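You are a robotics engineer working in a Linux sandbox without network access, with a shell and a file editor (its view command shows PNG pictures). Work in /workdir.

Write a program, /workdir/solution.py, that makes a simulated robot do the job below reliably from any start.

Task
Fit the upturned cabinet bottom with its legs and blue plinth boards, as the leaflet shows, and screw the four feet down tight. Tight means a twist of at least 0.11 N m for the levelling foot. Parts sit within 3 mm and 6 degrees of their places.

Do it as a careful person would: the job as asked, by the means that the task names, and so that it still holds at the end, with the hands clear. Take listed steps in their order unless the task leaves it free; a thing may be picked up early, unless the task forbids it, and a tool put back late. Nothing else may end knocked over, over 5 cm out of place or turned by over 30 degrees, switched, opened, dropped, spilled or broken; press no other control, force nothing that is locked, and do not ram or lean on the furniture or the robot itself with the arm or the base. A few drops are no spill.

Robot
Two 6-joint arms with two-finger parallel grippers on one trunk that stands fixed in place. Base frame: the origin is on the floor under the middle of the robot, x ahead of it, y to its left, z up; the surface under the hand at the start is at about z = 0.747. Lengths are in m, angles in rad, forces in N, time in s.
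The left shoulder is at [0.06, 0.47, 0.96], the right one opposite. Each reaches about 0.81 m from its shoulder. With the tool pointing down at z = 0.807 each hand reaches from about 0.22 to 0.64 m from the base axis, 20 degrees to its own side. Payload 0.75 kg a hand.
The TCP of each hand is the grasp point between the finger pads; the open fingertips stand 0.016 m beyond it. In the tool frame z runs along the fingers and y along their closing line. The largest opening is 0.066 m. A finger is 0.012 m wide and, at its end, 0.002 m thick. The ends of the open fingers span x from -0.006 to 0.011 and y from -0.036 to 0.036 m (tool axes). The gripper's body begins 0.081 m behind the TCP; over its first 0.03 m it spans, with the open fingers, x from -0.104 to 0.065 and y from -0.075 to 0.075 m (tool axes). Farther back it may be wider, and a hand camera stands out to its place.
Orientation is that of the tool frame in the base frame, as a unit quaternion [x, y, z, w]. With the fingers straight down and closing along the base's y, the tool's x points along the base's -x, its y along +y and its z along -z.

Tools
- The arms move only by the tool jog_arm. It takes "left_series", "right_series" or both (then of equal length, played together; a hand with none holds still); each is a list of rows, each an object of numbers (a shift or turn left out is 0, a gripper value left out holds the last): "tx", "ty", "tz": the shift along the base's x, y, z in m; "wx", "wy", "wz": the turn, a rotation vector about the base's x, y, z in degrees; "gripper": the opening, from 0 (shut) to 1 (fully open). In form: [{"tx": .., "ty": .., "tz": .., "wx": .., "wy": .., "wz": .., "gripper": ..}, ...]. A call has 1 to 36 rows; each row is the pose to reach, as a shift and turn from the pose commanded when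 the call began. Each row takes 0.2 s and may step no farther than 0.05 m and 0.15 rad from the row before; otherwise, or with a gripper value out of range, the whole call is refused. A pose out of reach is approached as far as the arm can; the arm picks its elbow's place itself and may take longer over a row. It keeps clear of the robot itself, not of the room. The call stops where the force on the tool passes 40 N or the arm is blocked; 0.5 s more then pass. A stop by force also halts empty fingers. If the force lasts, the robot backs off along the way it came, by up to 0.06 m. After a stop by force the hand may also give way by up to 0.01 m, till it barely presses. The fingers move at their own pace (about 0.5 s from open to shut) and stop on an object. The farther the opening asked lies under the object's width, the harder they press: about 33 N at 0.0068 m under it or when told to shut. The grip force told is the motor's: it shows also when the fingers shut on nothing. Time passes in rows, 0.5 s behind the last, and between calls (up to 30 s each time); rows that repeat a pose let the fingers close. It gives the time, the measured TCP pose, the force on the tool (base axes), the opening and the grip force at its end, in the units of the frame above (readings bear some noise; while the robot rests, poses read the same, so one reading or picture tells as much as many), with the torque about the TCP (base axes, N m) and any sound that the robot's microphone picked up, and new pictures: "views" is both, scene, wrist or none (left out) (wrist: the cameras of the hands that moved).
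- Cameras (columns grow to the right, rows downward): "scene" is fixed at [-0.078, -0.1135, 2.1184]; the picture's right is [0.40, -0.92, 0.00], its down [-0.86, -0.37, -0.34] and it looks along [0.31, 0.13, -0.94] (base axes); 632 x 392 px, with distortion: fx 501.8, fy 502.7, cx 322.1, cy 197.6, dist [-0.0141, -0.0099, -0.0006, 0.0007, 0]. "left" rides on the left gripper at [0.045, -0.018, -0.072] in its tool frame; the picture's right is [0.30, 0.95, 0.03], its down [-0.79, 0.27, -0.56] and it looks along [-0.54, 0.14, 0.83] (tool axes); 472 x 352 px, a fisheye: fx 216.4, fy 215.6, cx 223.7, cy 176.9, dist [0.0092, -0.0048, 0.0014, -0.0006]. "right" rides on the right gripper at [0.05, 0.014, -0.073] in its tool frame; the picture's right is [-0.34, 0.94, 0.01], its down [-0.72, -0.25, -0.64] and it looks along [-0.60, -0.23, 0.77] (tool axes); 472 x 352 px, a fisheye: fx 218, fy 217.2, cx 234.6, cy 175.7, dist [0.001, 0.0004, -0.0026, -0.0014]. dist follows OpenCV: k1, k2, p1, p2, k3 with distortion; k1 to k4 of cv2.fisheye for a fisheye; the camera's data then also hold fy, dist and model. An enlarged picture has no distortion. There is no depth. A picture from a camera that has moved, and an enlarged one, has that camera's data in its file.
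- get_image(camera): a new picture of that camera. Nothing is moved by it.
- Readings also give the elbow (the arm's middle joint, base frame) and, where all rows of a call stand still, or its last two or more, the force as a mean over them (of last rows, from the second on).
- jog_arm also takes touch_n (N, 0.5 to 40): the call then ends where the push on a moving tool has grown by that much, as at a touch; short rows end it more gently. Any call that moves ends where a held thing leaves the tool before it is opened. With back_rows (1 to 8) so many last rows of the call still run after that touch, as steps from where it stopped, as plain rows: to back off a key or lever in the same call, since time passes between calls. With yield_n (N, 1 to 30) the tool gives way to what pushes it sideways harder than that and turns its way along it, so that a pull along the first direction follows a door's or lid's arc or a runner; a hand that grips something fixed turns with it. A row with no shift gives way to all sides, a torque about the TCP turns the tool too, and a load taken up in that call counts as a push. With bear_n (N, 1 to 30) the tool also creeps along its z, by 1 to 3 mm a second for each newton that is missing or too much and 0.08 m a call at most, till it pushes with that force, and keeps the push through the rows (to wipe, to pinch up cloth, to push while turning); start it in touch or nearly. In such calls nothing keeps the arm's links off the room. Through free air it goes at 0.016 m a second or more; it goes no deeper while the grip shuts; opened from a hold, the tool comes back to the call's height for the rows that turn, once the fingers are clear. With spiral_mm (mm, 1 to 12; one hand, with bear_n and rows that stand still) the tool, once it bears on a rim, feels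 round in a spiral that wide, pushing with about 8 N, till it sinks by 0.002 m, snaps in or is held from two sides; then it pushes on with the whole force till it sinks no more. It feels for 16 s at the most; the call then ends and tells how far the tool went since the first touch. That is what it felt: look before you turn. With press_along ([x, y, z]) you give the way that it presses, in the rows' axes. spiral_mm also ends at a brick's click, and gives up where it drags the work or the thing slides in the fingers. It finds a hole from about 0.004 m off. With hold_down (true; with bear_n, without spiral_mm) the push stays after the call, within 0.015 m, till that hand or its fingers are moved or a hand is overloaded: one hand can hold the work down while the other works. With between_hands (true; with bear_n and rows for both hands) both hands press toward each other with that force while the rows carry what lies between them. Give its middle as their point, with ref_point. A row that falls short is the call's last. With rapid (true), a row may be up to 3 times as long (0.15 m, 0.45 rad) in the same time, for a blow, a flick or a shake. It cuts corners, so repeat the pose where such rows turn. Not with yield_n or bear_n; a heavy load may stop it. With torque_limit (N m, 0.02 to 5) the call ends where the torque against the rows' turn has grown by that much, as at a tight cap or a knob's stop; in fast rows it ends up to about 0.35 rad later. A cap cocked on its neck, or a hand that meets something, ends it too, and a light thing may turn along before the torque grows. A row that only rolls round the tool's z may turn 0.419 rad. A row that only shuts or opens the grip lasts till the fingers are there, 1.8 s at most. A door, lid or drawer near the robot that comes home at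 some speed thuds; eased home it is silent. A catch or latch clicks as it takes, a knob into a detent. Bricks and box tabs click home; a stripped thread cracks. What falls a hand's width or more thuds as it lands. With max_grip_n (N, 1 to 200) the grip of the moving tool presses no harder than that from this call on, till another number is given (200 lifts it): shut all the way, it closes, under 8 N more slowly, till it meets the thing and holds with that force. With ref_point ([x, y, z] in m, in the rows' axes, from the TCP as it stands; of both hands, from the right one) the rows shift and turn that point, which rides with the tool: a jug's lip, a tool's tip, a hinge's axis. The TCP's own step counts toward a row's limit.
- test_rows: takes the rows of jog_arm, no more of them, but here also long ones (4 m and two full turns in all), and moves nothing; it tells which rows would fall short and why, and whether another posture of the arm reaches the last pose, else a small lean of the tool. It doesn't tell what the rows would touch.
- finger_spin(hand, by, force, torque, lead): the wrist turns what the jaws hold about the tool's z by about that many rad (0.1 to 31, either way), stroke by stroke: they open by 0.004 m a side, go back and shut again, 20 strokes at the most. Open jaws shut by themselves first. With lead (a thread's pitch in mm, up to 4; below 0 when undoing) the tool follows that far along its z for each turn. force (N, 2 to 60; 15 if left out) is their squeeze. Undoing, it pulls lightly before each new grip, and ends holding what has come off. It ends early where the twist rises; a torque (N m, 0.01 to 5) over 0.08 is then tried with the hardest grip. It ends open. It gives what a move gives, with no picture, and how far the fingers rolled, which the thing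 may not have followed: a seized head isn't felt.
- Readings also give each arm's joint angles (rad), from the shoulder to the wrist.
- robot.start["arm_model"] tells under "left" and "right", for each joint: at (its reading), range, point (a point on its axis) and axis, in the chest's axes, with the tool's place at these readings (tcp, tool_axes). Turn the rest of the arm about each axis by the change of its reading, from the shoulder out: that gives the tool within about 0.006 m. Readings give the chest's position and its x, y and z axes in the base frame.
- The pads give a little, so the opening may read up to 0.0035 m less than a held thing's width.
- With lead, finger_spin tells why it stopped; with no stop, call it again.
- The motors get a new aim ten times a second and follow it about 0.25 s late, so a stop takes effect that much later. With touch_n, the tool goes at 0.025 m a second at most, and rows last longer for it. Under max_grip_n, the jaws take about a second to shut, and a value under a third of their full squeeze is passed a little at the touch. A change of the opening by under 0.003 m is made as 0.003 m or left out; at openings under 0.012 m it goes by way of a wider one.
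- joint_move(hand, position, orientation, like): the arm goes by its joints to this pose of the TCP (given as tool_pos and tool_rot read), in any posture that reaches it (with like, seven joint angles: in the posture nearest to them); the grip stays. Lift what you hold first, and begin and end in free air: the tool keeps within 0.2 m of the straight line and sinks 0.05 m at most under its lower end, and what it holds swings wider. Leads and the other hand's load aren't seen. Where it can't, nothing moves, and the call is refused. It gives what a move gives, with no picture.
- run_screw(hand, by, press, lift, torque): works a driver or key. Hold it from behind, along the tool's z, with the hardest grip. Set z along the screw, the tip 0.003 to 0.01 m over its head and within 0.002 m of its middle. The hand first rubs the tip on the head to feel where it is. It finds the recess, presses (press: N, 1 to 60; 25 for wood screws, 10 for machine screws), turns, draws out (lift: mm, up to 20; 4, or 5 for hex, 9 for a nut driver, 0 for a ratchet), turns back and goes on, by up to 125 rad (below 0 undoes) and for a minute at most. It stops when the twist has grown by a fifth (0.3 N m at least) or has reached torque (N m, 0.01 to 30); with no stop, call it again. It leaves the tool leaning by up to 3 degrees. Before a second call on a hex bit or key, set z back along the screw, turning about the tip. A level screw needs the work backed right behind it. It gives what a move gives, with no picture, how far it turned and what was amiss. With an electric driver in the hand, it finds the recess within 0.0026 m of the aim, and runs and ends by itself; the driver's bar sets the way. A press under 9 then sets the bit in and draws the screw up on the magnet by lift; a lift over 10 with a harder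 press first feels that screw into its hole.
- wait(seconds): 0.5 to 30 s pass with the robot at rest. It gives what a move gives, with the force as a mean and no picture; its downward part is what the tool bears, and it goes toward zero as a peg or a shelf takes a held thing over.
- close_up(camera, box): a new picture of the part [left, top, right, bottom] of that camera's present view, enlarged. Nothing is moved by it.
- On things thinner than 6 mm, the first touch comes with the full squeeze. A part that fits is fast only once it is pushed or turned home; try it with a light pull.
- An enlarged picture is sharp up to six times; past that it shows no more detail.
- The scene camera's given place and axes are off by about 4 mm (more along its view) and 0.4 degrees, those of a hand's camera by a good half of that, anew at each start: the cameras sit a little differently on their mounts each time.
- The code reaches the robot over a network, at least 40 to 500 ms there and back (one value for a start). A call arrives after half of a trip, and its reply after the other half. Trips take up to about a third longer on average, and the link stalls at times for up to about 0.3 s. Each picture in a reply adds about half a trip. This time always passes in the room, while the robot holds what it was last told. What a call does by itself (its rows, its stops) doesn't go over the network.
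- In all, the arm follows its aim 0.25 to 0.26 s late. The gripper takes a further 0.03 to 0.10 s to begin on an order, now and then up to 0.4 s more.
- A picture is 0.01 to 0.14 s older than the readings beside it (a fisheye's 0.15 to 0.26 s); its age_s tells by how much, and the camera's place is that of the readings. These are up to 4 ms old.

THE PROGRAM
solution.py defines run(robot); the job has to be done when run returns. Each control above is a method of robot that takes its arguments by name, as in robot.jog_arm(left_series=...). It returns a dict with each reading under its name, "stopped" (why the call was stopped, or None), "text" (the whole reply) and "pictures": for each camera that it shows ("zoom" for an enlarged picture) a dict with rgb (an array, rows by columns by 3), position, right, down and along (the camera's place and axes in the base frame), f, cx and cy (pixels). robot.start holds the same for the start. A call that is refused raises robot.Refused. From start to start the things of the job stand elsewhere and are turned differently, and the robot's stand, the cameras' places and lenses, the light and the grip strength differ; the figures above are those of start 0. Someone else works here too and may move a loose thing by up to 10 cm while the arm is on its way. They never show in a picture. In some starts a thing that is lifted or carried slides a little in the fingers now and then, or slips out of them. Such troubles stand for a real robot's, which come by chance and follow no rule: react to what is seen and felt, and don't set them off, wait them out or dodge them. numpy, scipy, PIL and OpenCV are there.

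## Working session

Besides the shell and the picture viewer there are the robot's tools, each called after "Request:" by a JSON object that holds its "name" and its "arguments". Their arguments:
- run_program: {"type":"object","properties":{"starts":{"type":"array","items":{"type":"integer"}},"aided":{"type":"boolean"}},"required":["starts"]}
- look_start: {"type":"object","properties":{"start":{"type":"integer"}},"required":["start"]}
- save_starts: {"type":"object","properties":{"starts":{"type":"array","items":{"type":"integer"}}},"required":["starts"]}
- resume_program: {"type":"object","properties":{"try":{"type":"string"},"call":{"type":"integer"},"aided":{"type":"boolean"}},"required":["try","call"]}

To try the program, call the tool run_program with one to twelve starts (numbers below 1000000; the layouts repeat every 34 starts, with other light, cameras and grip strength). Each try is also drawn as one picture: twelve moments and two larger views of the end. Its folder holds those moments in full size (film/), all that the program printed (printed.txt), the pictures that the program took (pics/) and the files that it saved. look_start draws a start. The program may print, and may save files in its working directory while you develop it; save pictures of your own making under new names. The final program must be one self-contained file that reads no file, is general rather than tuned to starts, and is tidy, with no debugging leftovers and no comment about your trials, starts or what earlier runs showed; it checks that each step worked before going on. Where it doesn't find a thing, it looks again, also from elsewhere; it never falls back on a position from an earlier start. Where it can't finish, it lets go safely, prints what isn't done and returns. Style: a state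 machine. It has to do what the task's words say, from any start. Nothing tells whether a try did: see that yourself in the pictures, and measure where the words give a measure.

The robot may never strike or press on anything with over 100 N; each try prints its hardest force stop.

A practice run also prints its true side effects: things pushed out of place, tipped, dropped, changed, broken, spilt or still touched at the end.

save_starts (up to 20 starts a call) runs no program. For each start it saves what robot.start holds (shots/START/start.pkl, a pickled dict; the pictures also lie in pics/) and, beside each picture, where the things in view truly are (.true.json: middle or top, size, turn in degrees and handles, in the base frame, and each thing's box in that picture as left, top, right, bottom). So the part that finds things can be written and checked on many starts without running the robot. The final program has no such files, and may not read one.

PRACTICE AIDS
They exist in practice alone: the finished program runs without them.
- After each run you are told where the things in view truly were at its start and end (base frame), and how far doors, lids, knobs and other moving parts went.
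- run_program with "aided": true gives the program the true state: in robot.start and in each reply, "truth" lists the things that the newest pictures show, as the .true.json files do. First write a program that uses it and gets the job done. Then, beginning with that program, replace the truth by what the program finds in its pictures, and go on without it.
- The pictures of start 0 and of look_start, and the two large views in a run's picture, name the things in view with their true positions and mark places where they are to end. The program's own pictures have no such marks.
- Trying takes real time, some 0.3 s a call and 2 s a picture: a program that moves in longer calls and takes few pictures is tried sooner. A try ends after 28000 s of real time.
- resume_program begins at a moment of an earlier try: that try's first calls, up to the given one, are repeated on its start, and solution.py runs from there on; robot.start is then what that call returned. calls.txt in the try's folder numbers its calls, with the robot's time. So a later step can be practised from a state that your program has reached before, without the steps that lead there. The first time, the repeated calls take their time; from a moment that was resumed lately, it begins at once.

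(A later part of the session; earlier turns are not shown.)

```bash
cd /workdir && cat src/i_job.py
```

```text
# ---------------------------------------------------------------- the job

# Arm, point looked at (mm on the panel), distance, and turn of the view against the panel.
STATIONS = (('left', 60, 110, 0.28, -45), ('left', 240, 80, 0.38, 10), ('left', 340, 30, 0.36, -85),
            ('right', -20, 60, 0.32, 0), ('right', -220, 60, 0.36, 0), ('right', -320, -10, 0.34, 80))
SAFE_HEIGHT = 0.115
HOVER = 0.04
GOOD_FIT = 0.55
THREAD_PITCH = 3 * MM
TWIST = 0.17
TIME_LIMIT = 6000

# The pushes in newtons with which a part is tried in its place, and then sent home.
PUSHES = dict(socket=(8, 22, 30), leg=(8, 22, 30), long=(5, 9, 15, 24), short=(3.5, 4.5, 8, 14), foot=(4,))


class Job:
    """The state machine: each state is a method that returns the next one."""

    def __init__(self, robot):
        self.arms = {side: Arm(robot, side) for side in ('left', 'right')}
        self.arms['left'].other, self.arms['right'].other = self.arms['right'], self.arms['left']
        self.kit = Kit()
        self.arm = self.arms['left']
        self.level = 0.9
        self.sightings, self.surveys = [], 0
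        self.slot = self.part = self.move = self.spot = None
        self.rng = np.random.default_rng(1)

    # ---- moving

    def use(self, arm):
        """Makes this arm the working one, and parks the other over its own side."""
        other = self.arm = arm.other
        park = pose(rot(0.5 * np.sign(other.chain.shoulder[1]) * Z) @ DOWN,
                    other.chain.shoulder * [1, 1.2, 1] + [0.2, 0, 0.16])
        if norm(gap(other.T, park)[:3]) > 0.05:
            self.travel(park)
        self.arm = arm

    def travel(self, T, width=None):
        """Goes to a pose over all that stands on the table; tells whether it got there."""
        arm, riders = self.arm, hand_points(FULL_OPEN)[0]
        if arm.held is not None:
            riders = np.r_[riders, apply(inv(arm.T) @ arm.carried, self.shape.corners)]
        return not arm.swing(T, riders, self.level, width)['stopped']

    def withdraw(self, distance=HOVER):
        return not self.arm.line(shift(-distance * way_in(self.arm.T)) @ self.arm.T, 0.008)['stopped']

    def hover(self, goal, height):
        """Holds the carried part over a goal."""
        self.arm.poise(self.arm.tool_for(shift(height * Z) @ goal), point=self.tip)

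    def line_up(self, goal):
        self.arm.trim(self.arm.tool_for(goal), point=self.tip)

    def press(self, goal, force, step, stop=-4 * MM):
        """Pushes the carried part down to so far over a goal; tells how high it ends."""
        self.arm.push(self.offset(goal)[2] - stop, self.tip, force, step)
        return self.offset(goal)[2]

    def offset(self, goal):
        return gap(goal, self.arm.carried, at(goal, self.leads.mean(0)))

    @property
    def leads(self):
        return self.slot.leads * self.kit.k * MM

    @property
    def depth(self):
        return self.slot.depth * self.kit.k * MM

    @property
    def tip(self):
        """The carried part's leading point in the tool's frame."""
        return at(inv(self.arm.T) @ self.arm.carried, self.leads.mean(0))

    @property
    def shape(self):
        return self.kit.shapes[self.part.kind]

    @property
    def grasps(self):
        return self.kit.grasps(self.part.kind)

    @property
    def holding(self):
        return -5 * MM < self.arm.width - self.grasps.width < 2.5 * MM

    # ---- seeing

    def sight_panel(self, view, fit):
        """Keeps a view of the panel for the calibration, if the fit is a good one."""
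        if fit.score < 0.7 or fit.count < 120:
            return False
        T = fit.T if fit.T[1, 0] > 0 else fit.T @ turn(np.pi * Z)
        self.sightings.append((view, inv(T) @ view.T, self.kit.k, fit.noise()))
        self.calibrate(T if len(self.sightings) == 1 else self.kit.P)
        return True

    def calibrate(self, guess):
        """Finds the panel's pose and the kit's scale that suit all sightings best, and both arms' errors."""
        def surprises(x):
            P, found, last = pose(rot(x[3] * Z), x[:3]), [[(x[4] - 0.96) / 0.04]], {}
            for arm in self.arms.values():
                arm.calibration.reset()
            for view, camera, k, noise in self.sightings:
                calibration, q = view.arm.calibration, view.arm.chain.angles(view.reading)
                calibration.moved(q - last.get(view.arm, q))
                last[view.arm] = q
                measured = P @ pose(camera[:3, :3], camera[:3, 3] * x[4] / k)
                found.append(calibration.update(view.reading, measured, noise, P[:3, 3]))
                view.T = calibration.camera(view.reading)
            return np.concatenate(found)
        x = np.r_[guess[:3, 3], heading(guess[:3, 0]), self.kit.k]
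        for _ in range(2):
            now = surprises(x)
            slope = np.array([surprises(x + step) - now for step in 1e-4 * np.eye(5)]).T / 1e-4
            x = x - np.linalg.lstsq(slope, now, rcond=None)[0]
        surprises(x)
        self.kit.settle(pose(rot(x[3] * Z), x[:3]), x[4])
        self.level = x[2] + SAFE_HEIGHT

    def fix(self, views, others):
        """Corrects the working arm's calibration by where its camera sees the work."""
        arm, P, work = self.arm, self.kit.P, self.kit.work()
        pivot = at(P, work.middle)
        doubt = 2 * arm.calibration.doubt(arm.reading, pivot) + covariance(0.5 * MM, 0.002)
        fit = search(work, P, views, doubt, others, tries=3000, keep=3)
        if fit.score < 0.5 and fit.count > 150:
            wide = search(work, P, views, doubt + SLIDE, others, tries=30000)
            if wide.score > max(fit.score + 0.08, 0.5):
                fit = wide
                for each in self.arms.values():
                    each.calibration.loosen()
        if fit.score < 0.45 or fit.count < 80:
            return False
        arm.calibration.update(arm.reading, P @ inv(fit.T) @ arm.camera, fit.noise(), pivot)
        for view in views:
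            view.T = arm.camera
        return True

    def locate(self, views, spread):
        """The fit of the present part where it lies. A socket looks much the same after a quarter turn."""
        part, others = self.part, self.kit.solids(self.part).near(self.part.T[:3, 3], 0.15)
        fit = search(self.shape, part.T, views, spread, others)
        if part.kind == 'socket':
            turned = search(self.shape, part.T @ turn(np.pi / 2 * Z), views, spread, others)
            return turned if turned.score > fit.score + 0.06 else fit
        return fit

    def check_hand(self):
        """Sees how the part sits in the hand, and the hand over the work; gives the closer view."""
        arm = self.arm
        whole = arm.look()
        close = arm.zoom(np.r_[apply(self.move.goal, self.shape.corners), apply(arm.carried, self.shape.corners)], 40)
        spread = covariance([4 * MM, 1.0 * MM, 5 * MM], [0.02, 0.07, 0.02], arm.T[:3, :3])
        fit = search(self.shape, arm.carried, [close], spread, tries=6000)
        if fit.score < GOOD_FIT:
            fit = max(fit, search(self.shape, arm.carried, [close], 8 * spread, tries=40000), key=lambda f: f.score)
        if fit.score > 0.45:
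            arm.held = inv(arm.camera) @ fit.T
        self.fix([whole, close], self.shape.solids.moved(arm.carried) + self.kit.loose_solids(self.part))
        return close

    def sight_opening(self, view):
        """The goal, moved as far as the parts that it goes into sit off their places."""
        kit, goal = self.kit, self.move.goal
        points = apply(shift(self.depth * Z) @ goal, self.leads)
        shifts = np.zeros_like(points)
        for i, mate in enumerate(map(kit.mate, points)):
            if mate:
                home = kit.homes(mate)[0]
                others = kit.work(mate).solids.moved(kit.P) + self.shape.solids.moved(self.arm.carried)
                play = covariance([0.7 * MM, 0.7 * MM, 0.2 * MM], [0.005, 0.005, 0.01])
                fit = refine(kit.shapes[mate.kind], home, [view], play, others, (4, 3, 2, 1.5))
                shifts[i] = (at(fit.T @ inv(home), points[i]) - points[i]) * [1, 1, 0] * (fit.score > 0.5)
        arms = points - points.mean(0)
        yaw = np.cross(arms, shifts).sum(0) / ((arms ** 2).sum() + 1e-9)
        return nudge(goal, np.r_[shifts.mean(0), yaw], points.mean(0))

    def scan(self, views, spot=None, radius=0.0):
        """Adds the missing parts that these views show."""
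        kit = self.kit
        scout = Scout(kit, views, spot, radius)
        fitted = [kit.shapes[s.kind].solids.moved(kit.homes(s)[0]) for s in kit.slots if s.done]
        scout.explain(sum(fitted, kit.loose_solids()))
        kit.loose += scout.find(kit.missing())

    def let_down(self):
        self.kit.letdowns.append((self.part.kind, self.kit.middle(self.part), self.part.T @ self.move.grasp))

    def lose(self, spot):
        """Gives up what was known of the present part, and looks for it round a spot."""
        self.kit.loose.remove(self.part)
        self.arm.held, self.spot = None, spot
        return self.inspect

    # ---- planning

    def slot_costs(self, costs):
        """A foot's place counts only where the hand can go on to turn it."""
        if self.slot.kind != 'foot':
            return costs
        lengths = run_lengths(np.isfinite(costs))
        return costs + np.where(lengths > 2, 6 / np.maximum(lengths, 1), np.inf)

    def stops(self, part, terrain):
        kit = self.kit
        return resting_places(part.kind, kit.shapes[part.kind], kit.P, kit.k, terrain, part.T[2, 2] < 0.5)

    def plan(self, part, with_stops):
        kit, arms = self.kit, list(self.arms.values())
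        grasps, terrain, goals = kit.grasps(part.kind), kit.terrain(part), kit.homes(self.slot)
        if kit.started(self.slot, part):
            goals = goals[[norm(gap(goals, part.T)[:, 3:]).argmin()]]
            if part.kind == 'foot':
                return plan_stroke(arms, grasps, part.T, goals[0], terrain)
        start = cost_table(arms, grasps, part.T[None], terrain, grasps.opening)[0] - (part is self.part)
        start += np.tile(kit.shunning(part.T @ grasps.poses), 2) + max(0, 4 - part.evidence)
        rise = self.slot.rise * MM
        ends = self.slot_costs(cost_table(arms, grasps, goals, terrain, grasps.width + 9 * MM, rise))
        if not with_stops:
            return plan_move(arms, grasps, start, goals, ends)
        stops, tolls = self.stops(part, terrain)
        between = cost_table(arms, grasps, stops, terrain, grasps.opening)
        return plan_move(arms, grasps, start, goals, ends, stops, between, tolls)

    # ---- states

    def gauge(self):
        """Measures how each camera sits on its hand, if need be against other backgrounds."""
        for arm in self.arms.values():
            arm.grip(FULL_OPEN)
            for yaw in (0.6, -0.6, 1.2, 0):
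                if arm.gauge():
                    break
                self.use(arm)
                self.travel(arm.vantage(np.array([0.4, arm.chain.shoulder[1] / 3, 0.775]), 0.36, yaw))
        return self.seek_panel

    def seek_panel(self):
        for side, x, y in (('left', 0.45, 0.1), ('left', 0.58, 0.1), ('left', 0.45, 0.3), ('right', 0.45, -0.1)):
            self.use(self.arms[side])
            self.travel(self.arm.vantage(np.array([x, y, 0.775]), 0.38, 0), FULL_OPEN)
            view = self.arm.look()
            if self.sight_panel(view, find_panel(view, self.kit.shapes['panel'], 0.775)):
                return self.survey
        return self.finish

    def survey(self):
        """Looks over the whole kit; the first time it also calibrates, later it looks from other places."""
        kit, first = self.kit, self.surveys == 0
        views = [s[0] for s in self.sightings if first]
        for side, *station in STATIONS:
            x, y, distance, yaw = station + (not first) * self.rng.normal(size=4) * [50, 60, 0.02, 30]
            self.use(self.arms[side])
            arm = self.arm
            self.travel(arm.vantage(kit.point(x, y), distance, heading(kit.P[:3, 0]) + (yaw - 90) * DEG), FULL_OPEN)
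            view = arm.look()
            views.append(view)
            panel, doubt = kit.shapes['panel'], 2 * arm.calibration.doubt(arm.reading, kit.P[:3, 3])
            if not first:
                self.fix([view], kit.loose_solids())
            elif not self.sight_panel(view, search(panel, kit.P, [view], doubt, tries=30000)):
                self.sight_panel(view, find_panel(view, panel, kit.P[2, 3]))
        self.surveys += 1
        kit.loose = []
        self.scan(views)
        return self.choose

    def inspect(self):
        """Looks round one spot from three sides."""
        self.use(min(self.arms.values(), key=lambda arm: norm(arm.chain.shoulder - self.spot) - 0.05 * (arm is self.arm)))
        arm, views = self.arm, []
        outward = heading(self.spot - arm.chain.shoulder) + self.rng.uniform(-0.3, 0.3)
        for yaw, distance in ((-1.2, 0.24), (0, 0.28), (1.2, 0.24)):
            target = np.r_[self.spot[:2], self.kit.P[2, 3]] - 0.03 * rot((outward + yaw) * Z) @ X
            self.travel(arm.vantage(target, distance, outward + yaw), FULL_OPEN)
            views.append(arm.look())
            self.fix(views[-1:], self.kit.loose_solids())
        self.scan(views, self.spot, 0.16)
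        return self.choose

    def choose(self):
        """Plans the next move for the first open slot. Parts that lie on the panel come first."""
        kit = self.kit
        slot = self.slot = next((slot for slot in kit.slots if not slot.done), None)
        if slot is None or self.arm.clock > TIME_LIMIT or slot.moves > 70:
            return self.finish
        slot.moves += 1
        parts = [part for part in kit.loose if part.kind == slot.kind]
        for group in ([part for part in parts if kit.started(slot, part)], list(filter(kit.on_panel, parts)), parts):
            moves = [self.plan(part, False) for part in group]
            if all(move.cost > 5 for move in moves):
                moves = [self.plan(part, True) for part in group]
            if any(np.isfinite(move.cost) for move in moves):
                self.move, self.part = min(zip(moves, group), key=lambda pair: pair[0].cost)
                return self.approach
        return self.survey if self.surveys < 6 else self.finish

    def approach(self):
        """Brings the open hand over the part, and looks until the part stays where the hand expects it."""
        self.use(self.move.arm)
        arm, part, planned = self.arm, self.part, self.part.T
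        way = way_in(part.T @ self.move.grasp)
        self.travel(shift(-1.3 * HOVER * way) @ part.T @ self.move.grasp, self.grasps.opening)
        tilt = 0.04 if part.T[2, 2] > 0.999 else 0.12
        for attempt in range(5):
            fit = self.locate([arm.zoom(apply(part.T, self.shape.corners), 45)], covariance(6 * MM, [tilt, tilt, 0.08]))
            if fit.score < GOOD_FIT:
                break
            if part.kind == 'foot':
                fit.T = fit.T @ turn((part.T[:3, 2] @ gap(fit.T, part.T)[3:]) * Z)
            step, change = gap(part.T, fit.T, self.kit.middle(part)), gap(planned, fit.T, self.kit.middle(part))
            part.T, part.evidence = fit.T, max(part.evidence, 4)
            if norm(change[:3]) > 0.015 or norm(change[3:]) > 0.2:
                return self.choose
            if attempt and norm(step[:3]) < 2.5 * MM:
                return self.grasp
            arm.poise(shift(-0.8 * HOVER * way) @ part.T @ self.move.grasp, way)
        self.let_down()
        return self.lose(self.kit.middle(part))

    def grasp(self):
        arm, part, T = self.arm, self.part, self.part.T @ self.move.grasp
        way = way_in(T)
        arm.trim(T, way, within=0.8 * MM, tries=1)
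        reply = arm.line(pose(arm.T[:3, :3], T[:3, 3]), 0.008, free=False)
        if not reply['stopped'] and gap(arm.T, T)[:3] @ way < 6 * MM:
            arm.grip(0)
            if self.holding:
                meant = inv(self.move.grasp)
                across_pads = gap(meant, inv(arm.T) @ part.T, np.zeros(3)) * [1, 0, 1, 0, 1, 0]
                arm.held = inv(arm.calibration.bracket()) @ nudge(meant, across_pads, np.zeros(3))
                if self.move.final and self.kit.started(self.slot, part):
                    return self.screw if part.kind == 'foot' else self.seat
                return self.carry
            arm.grip(self.grasps.opening)
        self.withdraw()
        self.let_down()
        return self.choose

    def carry(self):
        arm, move = self.arm, self.move
        above = shift((0.02 + move.final * self.depth) * Z) @ move.goal
        arrived = self.withdraw() and self.travel(arm.tool_for(above))
        if not arrived and self.holding:
            self.travel(arm.tool_for(above))
        if not self.holding:
            return self.lose(arm.T[:3, 3])
        self.check_hand()
        return self.enter if move.final else self.set_down

    def stow(self):
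        """Picks a free place for the part in the hand."""
        arm, terrain = self.arm, self.kit.terrain(self.part)
        stops, tolls = self.stops(self.part, terrain)
        costs = pose_costs(arm, arm.tool_for(stops), terrain, self.grasps.opening) + tolls
        self.move = Move(costs.min(), arm, self.move.grasp, stops[costs.argmin()], False)
        return self.carry

    def set_down(self):
        self.hover(self.move.goal, 6 * MM)
        self.press(self.move.goal, 2.5, 3 * MM)
        return self.release if self.holding else self.lose(self.arm.T[:3, 3])

    def enter(self):
        """Lines the part up with its opening, and feels whether it goes in."""
        slot, depth = self.slot, self.depth
        attempt = slot.tries % 9
        slot.tries += 1
        if attempt == 8:
            return self.stow
        self.hover(self.move.goal, depth + 6 * MM)
        aim = shift((attempt > 1) * MM * rot(2.4 * slot.tries * Z) @ X) @ self.sight_opening(self.check_hand())
        if not self.holding:
            return self.lose(self.arm.T[:3, 3])
        if norm(self.offset(aim)[:2]) > 2.5 * MM or norm(self.offset(aim)[3:5]) > DEG:
            self.hover(aim, depth + 6 * MM)
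        self.line_up(aim)
        self.press(aim, 2, 3 * MM, depth + 2.5 * MM)
        self.line_up(aim)
        height = self.press(aim, PUSHES[slot.kind][0] * (1 + attempt / 8), 3 * MM, depth - 7 * MM)
        if height > depth - 2.5 * MM:
            return self.back_out
        self.part.T = shift(height * Z) @ aim
        return self.screw if slot.kind == 'foot' else self.seat

    def seat(self):
        """Pushes the part home, and harder only while it is seen to go straight."""
        goal = self.move.goal
        for force in PUSHES[self.slot.kind][1:]:
            if self.press(goal, force, 5 * MM) < 2 * MM:
                return self.release
            self.check_hand()
            error = gap(goal, self.arm.carried, apply(goal, self.leads)[0]), gap(goal, self.arm.carried, apply(goal, self.leads)[-1])
            if self.offset(goal)[2] < 2 * MM:
                return self.release
            if max(norm(e[:2]) for e in error) > 1.5 * MM:
                break
        return self.back_out

    def back_out(self):
        arm = self.arm
        arm.relax()
        arm.line(shift((self.depth + 8 * MM - self.offset(self.move.goal)[2]) * Z) @ arm.T, 0.005)
        return self.enter if self.holding else self.lose(arm.T[:3, 3])

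    def screw(self):
        """Turns the foot as far as the arm can, or until it takes the full twist."""
        arm, slot, T = self.arm, self.slot, self.part.T
        first = arm.carried
        tools = sweep(arm.tool_for(pose(rot(heading(first[:3, 0]) * Z), T[:3, 3])), T[:3, 3], FULL_TURN)
        tools = shift(np.outer(FULL_TURN / (2 * np.pi), -THREAD_PITCH * Z)) @ tools
        count = max(6, 3 + stroke_lengths(arm, tools, self.kit.terrain(self.part), self.grasps.width + 9 * MM)[3])
        reply = arm.wind(tools[1:count], self.tip, PUSHES['foot'][0], torque_limit=TWIST)
        turned = wrap(heading(first[:3, 0]) - heading(arm.carried[:3, 0]) - 170 * DEG) + 170 * DEG
        slot.twists = bool(reply['stopped']) * (1 + slot.twists * (turned < 35 * DEG))
        return self.release

    def release(self):
        arm = self.arm
        arm.relax()
        self.part.T, arm.held = arm.carried, None
        arm.grip(self.grasps.width + 9 * MM)
        self.withdraw()
        return self.verify if self.move.final and (self.part.kind != 'foot' or self.slot.twists > 1) else self.choose

    def verify(self):
        arm, kit, part = self.arm, self.kit, self.part
        views = [arm.look(), arm.zoom(apply(part.T, self.shape.corners), 60)]
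        self.fix(views, kit.loose_solids())
        fit = self.locate(views, covariance(2 * MM, 0.03))
        if fit.score < 0.45:
            return self.lose(kit.middle(part))
        part.T, misfit = fit.T, kit.misfit(self.slot, fit.T)
        if norm(misfit[:3]) < 2.5 * MM and norm(misfit[3:5 if part.kind == 'foot' else 6]) < 4 * DEG:
            self.slot.done = True
            kit.loose.remove(part)
        return self.choose

    def finish(self):
        self.use(self.arm.other)
        self.use(self.arm.other)
        undone = [slot.name for slot in self.kit.slots if not slot.done]
        print('Not done: ' + ', '.join(undone) if undone else 'All parts are fitted and the feet are tight.')


def run(robot):
    state = Job(robot).gauge
    while state:
        state = state()
```

```bash
cd /workdir && cat src/e_arm.py src/h_kit.py
```

```text
# ---------------------------------------------------------------- one arm with its gripper and camera

FULL_OPEN = 0.066
DOWN = np.diag([-1.0, 1.0, -1.0])
DEAD_BAND = np.array([4.5, 11.5, 7.0, 2.3, 1.0, 6.0]) * 1e-3

# The ends of a finger's straight edges in millimetres, in the tool's frame with y counted from the pad.
FINGER_EDGES = np.array([[(-1.53, 0, 15.01), (-27.18, 7.01, -56.71)], [(-1.5, 0, 15.62), (8.0, 0, 15.74)],
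                         [(8.55, 1.75, 15.41), (17.24, 20.81, -28.21)], [(1.08, 2.12, -5.17), (-17.66, 7.17, -57.69)],
                         [(2.76, 2.22, -5.39), (10.69, 6.05, -44.87)], [(-16.0, 7.07, -56.01), (3.0, 7.21, -56.02)]])


def finger_wires(width):
    rows = []
    for side in (-1, 1):
        for a, b in (FINGER_EDGES * MM + width / 2 * Y) * [1, side, 1]:
            points = a + np.outer(spaced(0.08, 0.92, min(0.14, 2.5 * MM / norm(b - a))), b - a)
            rows.append(rows_of(points, unit(b - a), -side * Y, -side * Y, 0))
    return Shape(edges=np.vstack(rows), faces=rows_of([(0.05, 0, -0.07)], Z, ANY))


def finger_section(z):
    """Lowest x, highest x and thickness of a finger at this place along the tool."""
    d = 16 * MM - z
    return -2 * MM - 0.35 * d, 9.5 * MM + 0.23 * d, min(2.2 * MM + 0.43 * d, 30 * MM)


def finger_solids(width):
    solids = Solids()
    ends = np.array([16, 10, 3, -5, -15, -27, -42, -60]) * MM
    for z1, z0 in zip(ends, ends[1:]):
        x0, x1, thick = finger_section(z0)
        for side in (-1, 1):
            solids += Solids.box((x0, side * (width / 2 + (16 * MM - z1) / 11), z0),
                                 (x1, side * (width / 2 + thick), z1 + MM))
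    for side in (-1, 1):
        solids += Solids.box((-15 * MM, side * (width / 2 + 2 * MM), -81 * MM), (15 * MM, side * 75 * MM, -57 * MM))
    return solids


class Arm:
    """Moves one hand to poses given in the world that the cameras see."""

    def __init__(self, robot, side):
        self.robot, self.side, self.other = robot, side, None
        start = robot.start
        self.chain = Chain(start['arm_model'][side], np.array(start['chest position']))
        self.play, self.held = np.zeros(6), None
        self.reading = self._read(start)
        self.told_mount = inv(self.reading) @ View(start['pictures'][side]).T
        self.calibration = Calibration(self.chain, self.told_mount)
        self._absorb(start)
        self._anchor()
        self.lens = self._view(start['pictures'][side])

    def _read(self, reply):
        return pose(Rotation.from_quat(reply[self.side + '_tool_rot']).as_matrix(), reply[self.side + '_tool_pos'])

    def _absorb(self, reply):
        before, self.reading = self.reading, self._read(reply)
        self.calibration.moved(self.chain.angles(self.reading) - self.chain.angles(before))
        self.clock, self.width = reply['clock'], reply[self.side + '_gripper_width']
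        self.force = np.array(reply[self.side + '_force'])
        self.torque = np.array(reply[self.side + '_torque'])

    @property
    def T(self):
        return self.calibration.tool(self.reading)

    @property
    def camera(self):
        return self.calibration.camera(self.reading)

    def slack(self, T):
        return self.chain.slack(self.calibration.reading_for(T))

    def _command(self, q, play):
        return self.chain.tool(q + play - self.chain.sag(q))

    def _anchor(self):
        """Takes the place where the arm has come to rest as the one that it was sent to."""
        self.aim, self.load = self.chain.angles(self.reading), 0.0
        self.command = self._command(self.aim, self.play)

    def jog(self, steps, width=None, **options):
        """Plays rows given as steps from the present command, and keeps track of that command."""
        rows = [dict(zip(('tx', 'ty', 'tz', 'wx', 'wy', 'wz'), map(float, np.r_[s[:3], s[3:] / DEG]))) for s in steps]
        if width is not None:
            rows[0]['gripper'] = float(np.clip(width / FULL_OPEN, 0, 1))
        reply = self.robot.jog_arm(**{self.side + '_series': rows}, **options)
        self._absorb(reply)
        self.command = nudge(self.command, np.asarray(steps[-1], float))
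        if reply['stopped']:
            self.other._absorb(reply)
            for arm in (self, self.other):
                arm.play = arm.play / 2
                arm._anchor()
        return reply

    def follow(self, joints, width=None, free=True, **options):
        """Moves through these joint readings, making up for the joints' friction and sag."""
        plays = [self.play]
        for change in np.diff(np.r_[[self.aim], joints], axis=0):
            plays.append(np.clip(plays[-1] + 8 * change, -DEAD_BAND, DEAD_BAND))
        path = [self.command]
        for command in self._command(joints, np.array(plays[1:])):
            last, step = path[-1], gap(path[-1], command)
            n = int(np.ceil(max(norm(step[:3]) / 0.048, norm(step[3:]) / 0.145, 0.1)))
            path += [nudge(last, step * i / n) for i in range(1, n + 1)]
        for i in range(1, len(path), 36):
            reply = self.jog(gap(self.command, np.array(path[i:i + 36])), width, **options)
            if reply['stopped']:
                return reply
        self.play, self.aim = plays[-1], self.chain.angles(self.reading) if free else joints[-1]
        if free:
            error = gap(self.chain.tool(joints[-1]), self.reading)
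            self.command = nudge(self.command, (0.7 if norm(error[:3]) < 4 * MM else 0.9) * error)
        return reply

    def joints(self, T):
        return self.chain.angles(self.calibration.reading_for(T))

    def straight(self, T, pace, start=None):
        """The joint readings along a straight line to a pose, at so much a row."""
        here = self.T if start is None else start
        step = gap(here, T)
        n = int(np.ceil(max(norm(step[:3]) / pace, norm(step[3:]) / min(0.12, 8 * pace), 0.1)))
        return self.joints(nudge(here, np.outer(np.arange(1, n + 1) / n, step)))

    def swing(self, T, riders, level, width=None):
        """Goes to a pose by the joints, keeping these points of the tool over a level on the way."""
        def raised(poses):
            return shift(np.maximum(level - apply(poses, riders)[..., 2].min(-1), 0)[..., None] * Z) @ poses
        here = self.T
        a, b = self.joints(raised(here)), self.joints(raised(T))
        n = int(abs(b - a) @ [17, 17, 12, 6, 6, 7] / 1.3) + 1
        across = self.calibration.tool(self.chain.tool(a + np.outer(np.arange(1, n + 1) / n, b - a)))
        return self.follow(np.r_[self.straight(raised(here), 0.02), self.joints(raised(across)),
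                                 self.straight(T, 0.02, raised(T))], width)

    def vantage(self, target, distance, yaw):
        """A pose from which the camera has the target in the part of its picture that the fingers leave free."""
        mount = self.calibration.mount
        outward = rot(heading(target - self.chain.shoulder) * Z) @ -Y
        R = rot(np.outer(np.arange(0, 61, 5) * DEG, outward)) @ rot(yaw * Z) @ DOWN
        poses = pose(R, target - R @ at(mount, distance * unit(np.array([0, -0.33, 1]))))
        return poses[np.minimum(self.slack(poses), 0.015).argmax()]

    def line(self, T, pace=0.02, width=None, **options):
        return self.follow(self.straight(T, pace), width, **options)

    def poise(self, T, way=-Z, point=(0, 0, 0), tries=3):
        """Comes to a pose with every joint already turning as it will along the way beyond."""
        q = self.joints(T)
        onward = self.joints(shift(5 * MM * way) @ T) - q
        run_up = onward + np.where(onward < -2e-4, -1, 1) * (0.4 * DEAD_BAND + 0.003)
        for _ in range(tries):
            lead_in = self.straight(self.chain.tool(q - run_up) @ inv(self.chain.tool(q)) @ T, 0.015)[:-1]
            if self.follow(np.r_[lead_in, q - np.outer([1, 1, 0.6, 0.3, 0, 0], run_up)])['stopped']:
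                break
            error = gap(self.T, T, at(self.T, point))
            if norm(np.cross(error[:3], way)) < 1.8 * MM and abs(error[:3] @ way) < 2.5 * MM and norm(error[3:]) < 0.7 * DEG:
                break
        self._anchor()

    def trim(self, T, way=-Z, point=(0, 0, 0), within=0.3 * MM, tries=3):
        """Brings a point of the tool onto its line by the wrist alone, whose joints have little friction."""
        for _ in range(tries):
            error = gap(self.T, T, at(self.T, point))
            if not within < np.hypot(norm(np.cross(error[:3], way)), 0.06 * error[3:] @ way) < 6 * MM:
                break
            self.follow(np.array([self.aim + self.chain.wrist_step(self.reading, point, error, way)]), free=False)
        self._anchor()

    def push(self, distance, point, force, step):
        """Goes so far down, pressing harder where it is held up, up to this force.

        Each joint is led by what the force bends it, so that nothing is shoved sideways."""
        T = shift(-distance * Z) @ self.T
        levers = self.chain.levers(T, point) @ -Z
        bend, steering = levers * self.chain.SOFTNESS, np.zeros(6)
        stiffness = 1 / (levers @ bend)
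        for _ in range(40):
            left = (at(self.T, point) - at(T, point))[2]
            if self.load >= force or left < 0.5 * MM:
                break
            stride, held_up = min(step, (force - self.load) / stiffness + MM, left + MM), min(self.load / 4, 0.6)
            q = self.joints(shift((left - (1 - held_up) * stride) * Z) @ T)
            q = q + steering + bend * (self.load + stiffness * held_up * stride)
            if self.follow(np.array([q, q]), free=False)['stopped']:
                break
            error = gap(self.T, T, at(self.T, point))
            self.load = max(0.0, self.load + stiffness * (stride - left - error[2]))
            if self.load < 2:
                steering += 0.5 * self.chain.wrist_step(self.reading, point, error, Z)

    def wind(self, poses, point, force, **options):
        """Goes through these poses while bearing down on a point of the tool with this force."""
        bend = np.array([self.chain.levers(T, point) @ -Z for T in poses]) * self.chain.SOFTNESS
        return self.follow(self.joints(poses) + force * bend, free=False, **options)

    def relax(self):
        """Stops pressing, and stays where it is."""
        self.play, self.load, self.aim = np.zeros(6), 0.0, self.chain.angles(self.reading)
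        self.jog(np.outer([0.33, 0.67, 1], gap(self.command, self._command(self.aim, self.play))))

    def grip(self, width, **options):
        return self.jog(np.zeros((2, 6)), width, **options)

    @property
    def carried(self):
        """The pose of the part in the hand; held is that pose as the camera sees it."""
        return self.camera @ self.held

    def tool_for(self, T):
        return T @ inv(self.held) @ inv(self.calibration.bracket())

    def _view(self, picture):
        view = View(picture)
        view.arm = self
        view.reading = self.reading = view.T @ inv(self.told_mount)
        view.shade(finger_solids(self.width).moved(inv(self.calibration.bracket())))
        view.T = self.camera
        return view

    def look(self):
        self.lens = self._view(self.robot.get_image(camera=self.side)['pictures'][self.side])
        return self.lens

    def gauge(self):
        """Measures by the fingers how the camera truly sits on the hand; tells whether it saw them."""
        view = self.look()
        view.T, view.riders = self.told_mount, Solids()
        fit = search(finger_wires(self.width), pose(), [view], covariance(2.7 * MM, 0.005), tries=8000)
        if fit.score > 0.72:
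            self.calibration.remount(inv(fit.T) @ self.told_mount)
        return fit.score > 0.72

    def zoom(self, points, margin=12):
        """An enlarged picture that holds these points."""
        self.lens.T = self.camera
        uv = np.clip(self.lens.project(points), 0, self.lens.size)
        half = np.clip((uv.max(0) - uv.min(0)).max() / 2 + margin, 60, 172)
        middle = np.clip((uv.max(0) + uv.min(0)) / 2, half, self.lens.size - half)
        box = [int(c) for c in np.r_[middle - half, middle + half]]
        return self._view(self.robot.close_up(camera=self.side, box=box)['pictures']['zoom'])


# ---------------------------------------------------------------- what is known of the work

class Part:
    """A loose part: its pose, and the evidence on which it was found."""

    def __init__(self, kind, T, evidence):
        self.kind, self.T, self.evidence = kind, T, evidence


class Slot:
    """Where a part belongs: its pose on the panel, how many turns of it fit, how deep it goes in,
    and the points of the part that enter first."""

    def __init__(self, name, kind, place, yaw, turns, depth, *leads):
        self.name, self.kind, self.turns = name, kind, turns
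        self.place, self.yaw, self.depth, self.leads = np.array(place, float), yaw, depth, np.array(leads, float)
        self.rise = 85 if kind in ('long', 'short') else depth + 25
        self.done = False
        self.moves = self.tries = self.twists = 0


def list_slots():
    """The leaflet's steps in their order, each with its far row first."""
    d = DIM
    sides, rows = ((1, 'left'), (-1, 'right')), ((-1, 'far'), (1, 'near'))
    corners = [(f'{row} {side}', i * d['leg_x'], j * d['leg_y']) for j, row in rows for i, side in sides]
    leg_top = d['floor_z'] + d['leg_z']
    collars = [(i * d['leg_x'], d['collar_y'], d['collar_low']) for i, _ in sides]
    tongues = [(i * d['short_x'], 0, 0) for i, _ in sides]
    return ([Slot(n + ' socket', 'socket', (x, y, 0), 0, 2, d['dowel_z'], -d['dowel_z'] * Z) for n, x, y in corners]
            + [Slot(n + ' leg', 'leg', (x, y, d['floor_z']), 0, 4, d['cup_z'] - d['floor_z'], 0 * Z) for n, x, y in corners]
            + [Slot(n + ' long board', 'long', (0, j * (d['leg_y'] + d['collar_y']), 0), np.pi * (j > 0), 1,
                    leg_top - d['collar_low'], *collars) for j, n in rows]
            + [Slot(n + ' short board', 'short', (i * d['groove_x'], 0, 0), np.pi / 2, 2, d['board_z'], *tongues)
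               for i, n in sides]
            + [Slot(n + ' foot', 'foot', (x, y, leg_top), 0, 24, d['stem_z'], -d['stem_z'] * Z) for n, x, y in corners])


class Kit:
    """The panel's pose P, the kit's scale k, the slots and the loose parts.

    Letdowns note where a part was not found or could not be taken, and with which pose of the hand."""

    def __init__(self):
        self.models = build_shapes(DIM)
        self.slots, self.loose, self.letdowns = list_slots(), [], []
        self.settle(pose(), 0.96)

    def settle(self, P, k):
        self.P, self.k = P, k
        self.shapes = {kind: shape.scaled(k * MM) for kind, shape in self.models.items()}
        self.leaflet = leaflet().scaled(k * MM).moved(P)
        self.fittings = kit_fittings().scaled(k * MM).moved(P) + self.leaflet
        self._templates, self._grasps = {}, {}

    def template(self, kind):
        if kind not in self._templates:
            self._templates[kind] = Template(self.shapes[kind])
        return self._templates[kind]

    def grasps(self, kind):
        if kind not in self._grasps:
            self._grasps[kind] = Grasps(kind, self.shapes[kind], self.k)
        return self._grasps[kind]

    def point(self, x, y, z=0):
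        return at(self.P, np.array([x, y, z]) * self.k * MM)

    def middle(self, part):
        return at(part.T, self.shapes[part.kind].middle)

    def homes(self, slot):
        """The poses in which a part is right in this slot."""
        yaws = slot.yaw + np.arange(slot.turns) * 2 * np.pi / slot.turns
        return self.P @ pose(rot(np.outer(yaws, Z)), slot.place * self.k * MM)

    def misfit(self, slot, T):
        """The step from the nearest right pose in a slot to this one."""
        homes = self.homes(slot)
        steps = gap(homes, T, at(homes, self.shapes[slot.kind].middle))
        return steps[norm(steps[:, 3:]).argmin()]

    def started(self, slot, part):
        """Whether a loose part stands in this slot, all the way or not."""
        step = self.misfit(slot, part.T)
        return (part.kind == slot.kind and norm(step[:2]) < 7 * MM and step[2] < (slot.depth - 2) * self.k * MM
                and norm(step[3:]) < 14 * DEG)

    def on_panel(self, part):
        return (abs(at(inv(self.P), self.middle(part))[:2]) < self.shapes['panel'].solids.half[0, :2]).all()

    def mate(self, point):
        """The slot of the fitted part that is nearest to a point, if one is near."""
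        near = [(self.shapes[s.kind].solids.moved(self.homes(s)[0]).distance(point), s) for s in self.slots if s.done]
        return min(near + [(0.02, None)], key=lambda pair: pair[0])[1]

    def work(self, but=None):
        """The panel with all that is fitted, as one shape."""
        fitted = [self.shapes[s.kind].moved(inv(self.P) @ self.homes(s)[0]) for s in self.slots if s.done and s is not but]
        return sum(fitted, self.shapes['panel'])

    def loose_solids(self, but=None):
        return sum((self.shapes[p.kind].solids.moved(p.T) for p in self.loose if p is not but), Solids())

    def solids(self, but=None):
        return self.fittings + self.work().solids.moved(self.P) + self.loose_solids(but)

    def terrain(self, but=None):
        return Terrain(self.solids(but), self.point(0, 0, TABLE_Z)[2])

    def depth_in_ground(self, points):
        x, y, z = np.moveaxis(apply(inv(self.P), points), -1, 0) / (self.k * MM)
        return (np.where((abs(x) < 375) & (abs(y - 25) < 160), MAT_Z, TABLE_Z) - z) * MM

    def missing(self):
        """How many parts of each kind are needed but not found."""
        counts = {kind: 0 for kind in Scout.WORTH}
        for slot in self.slots:
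            counts[slot.kind] += not slot.done
        for part in self.loose:
            counts[part.kind] -= 1
        return counts

    def letdowns_near(self, kind, poses):
        middles = at(poses, self.shapes[kind].middle)
        return sum(1.0 * (norm(middles - spot) < 0.02) for which, spot, _ in self.letdowns if which == kind)

    def shunning(self, tools):
        """Added costs for poses of the hand that are like one that has failed."""
        steps = [gap(tool, tools) for _, _, tool in self.letdowns]
        return sum(3.0 * ((norm(s[:, :3]) < 0.015) & (norm(s[:, 3:]) < 0.4)) for s in steps) + np.zeros(len(tools))
```

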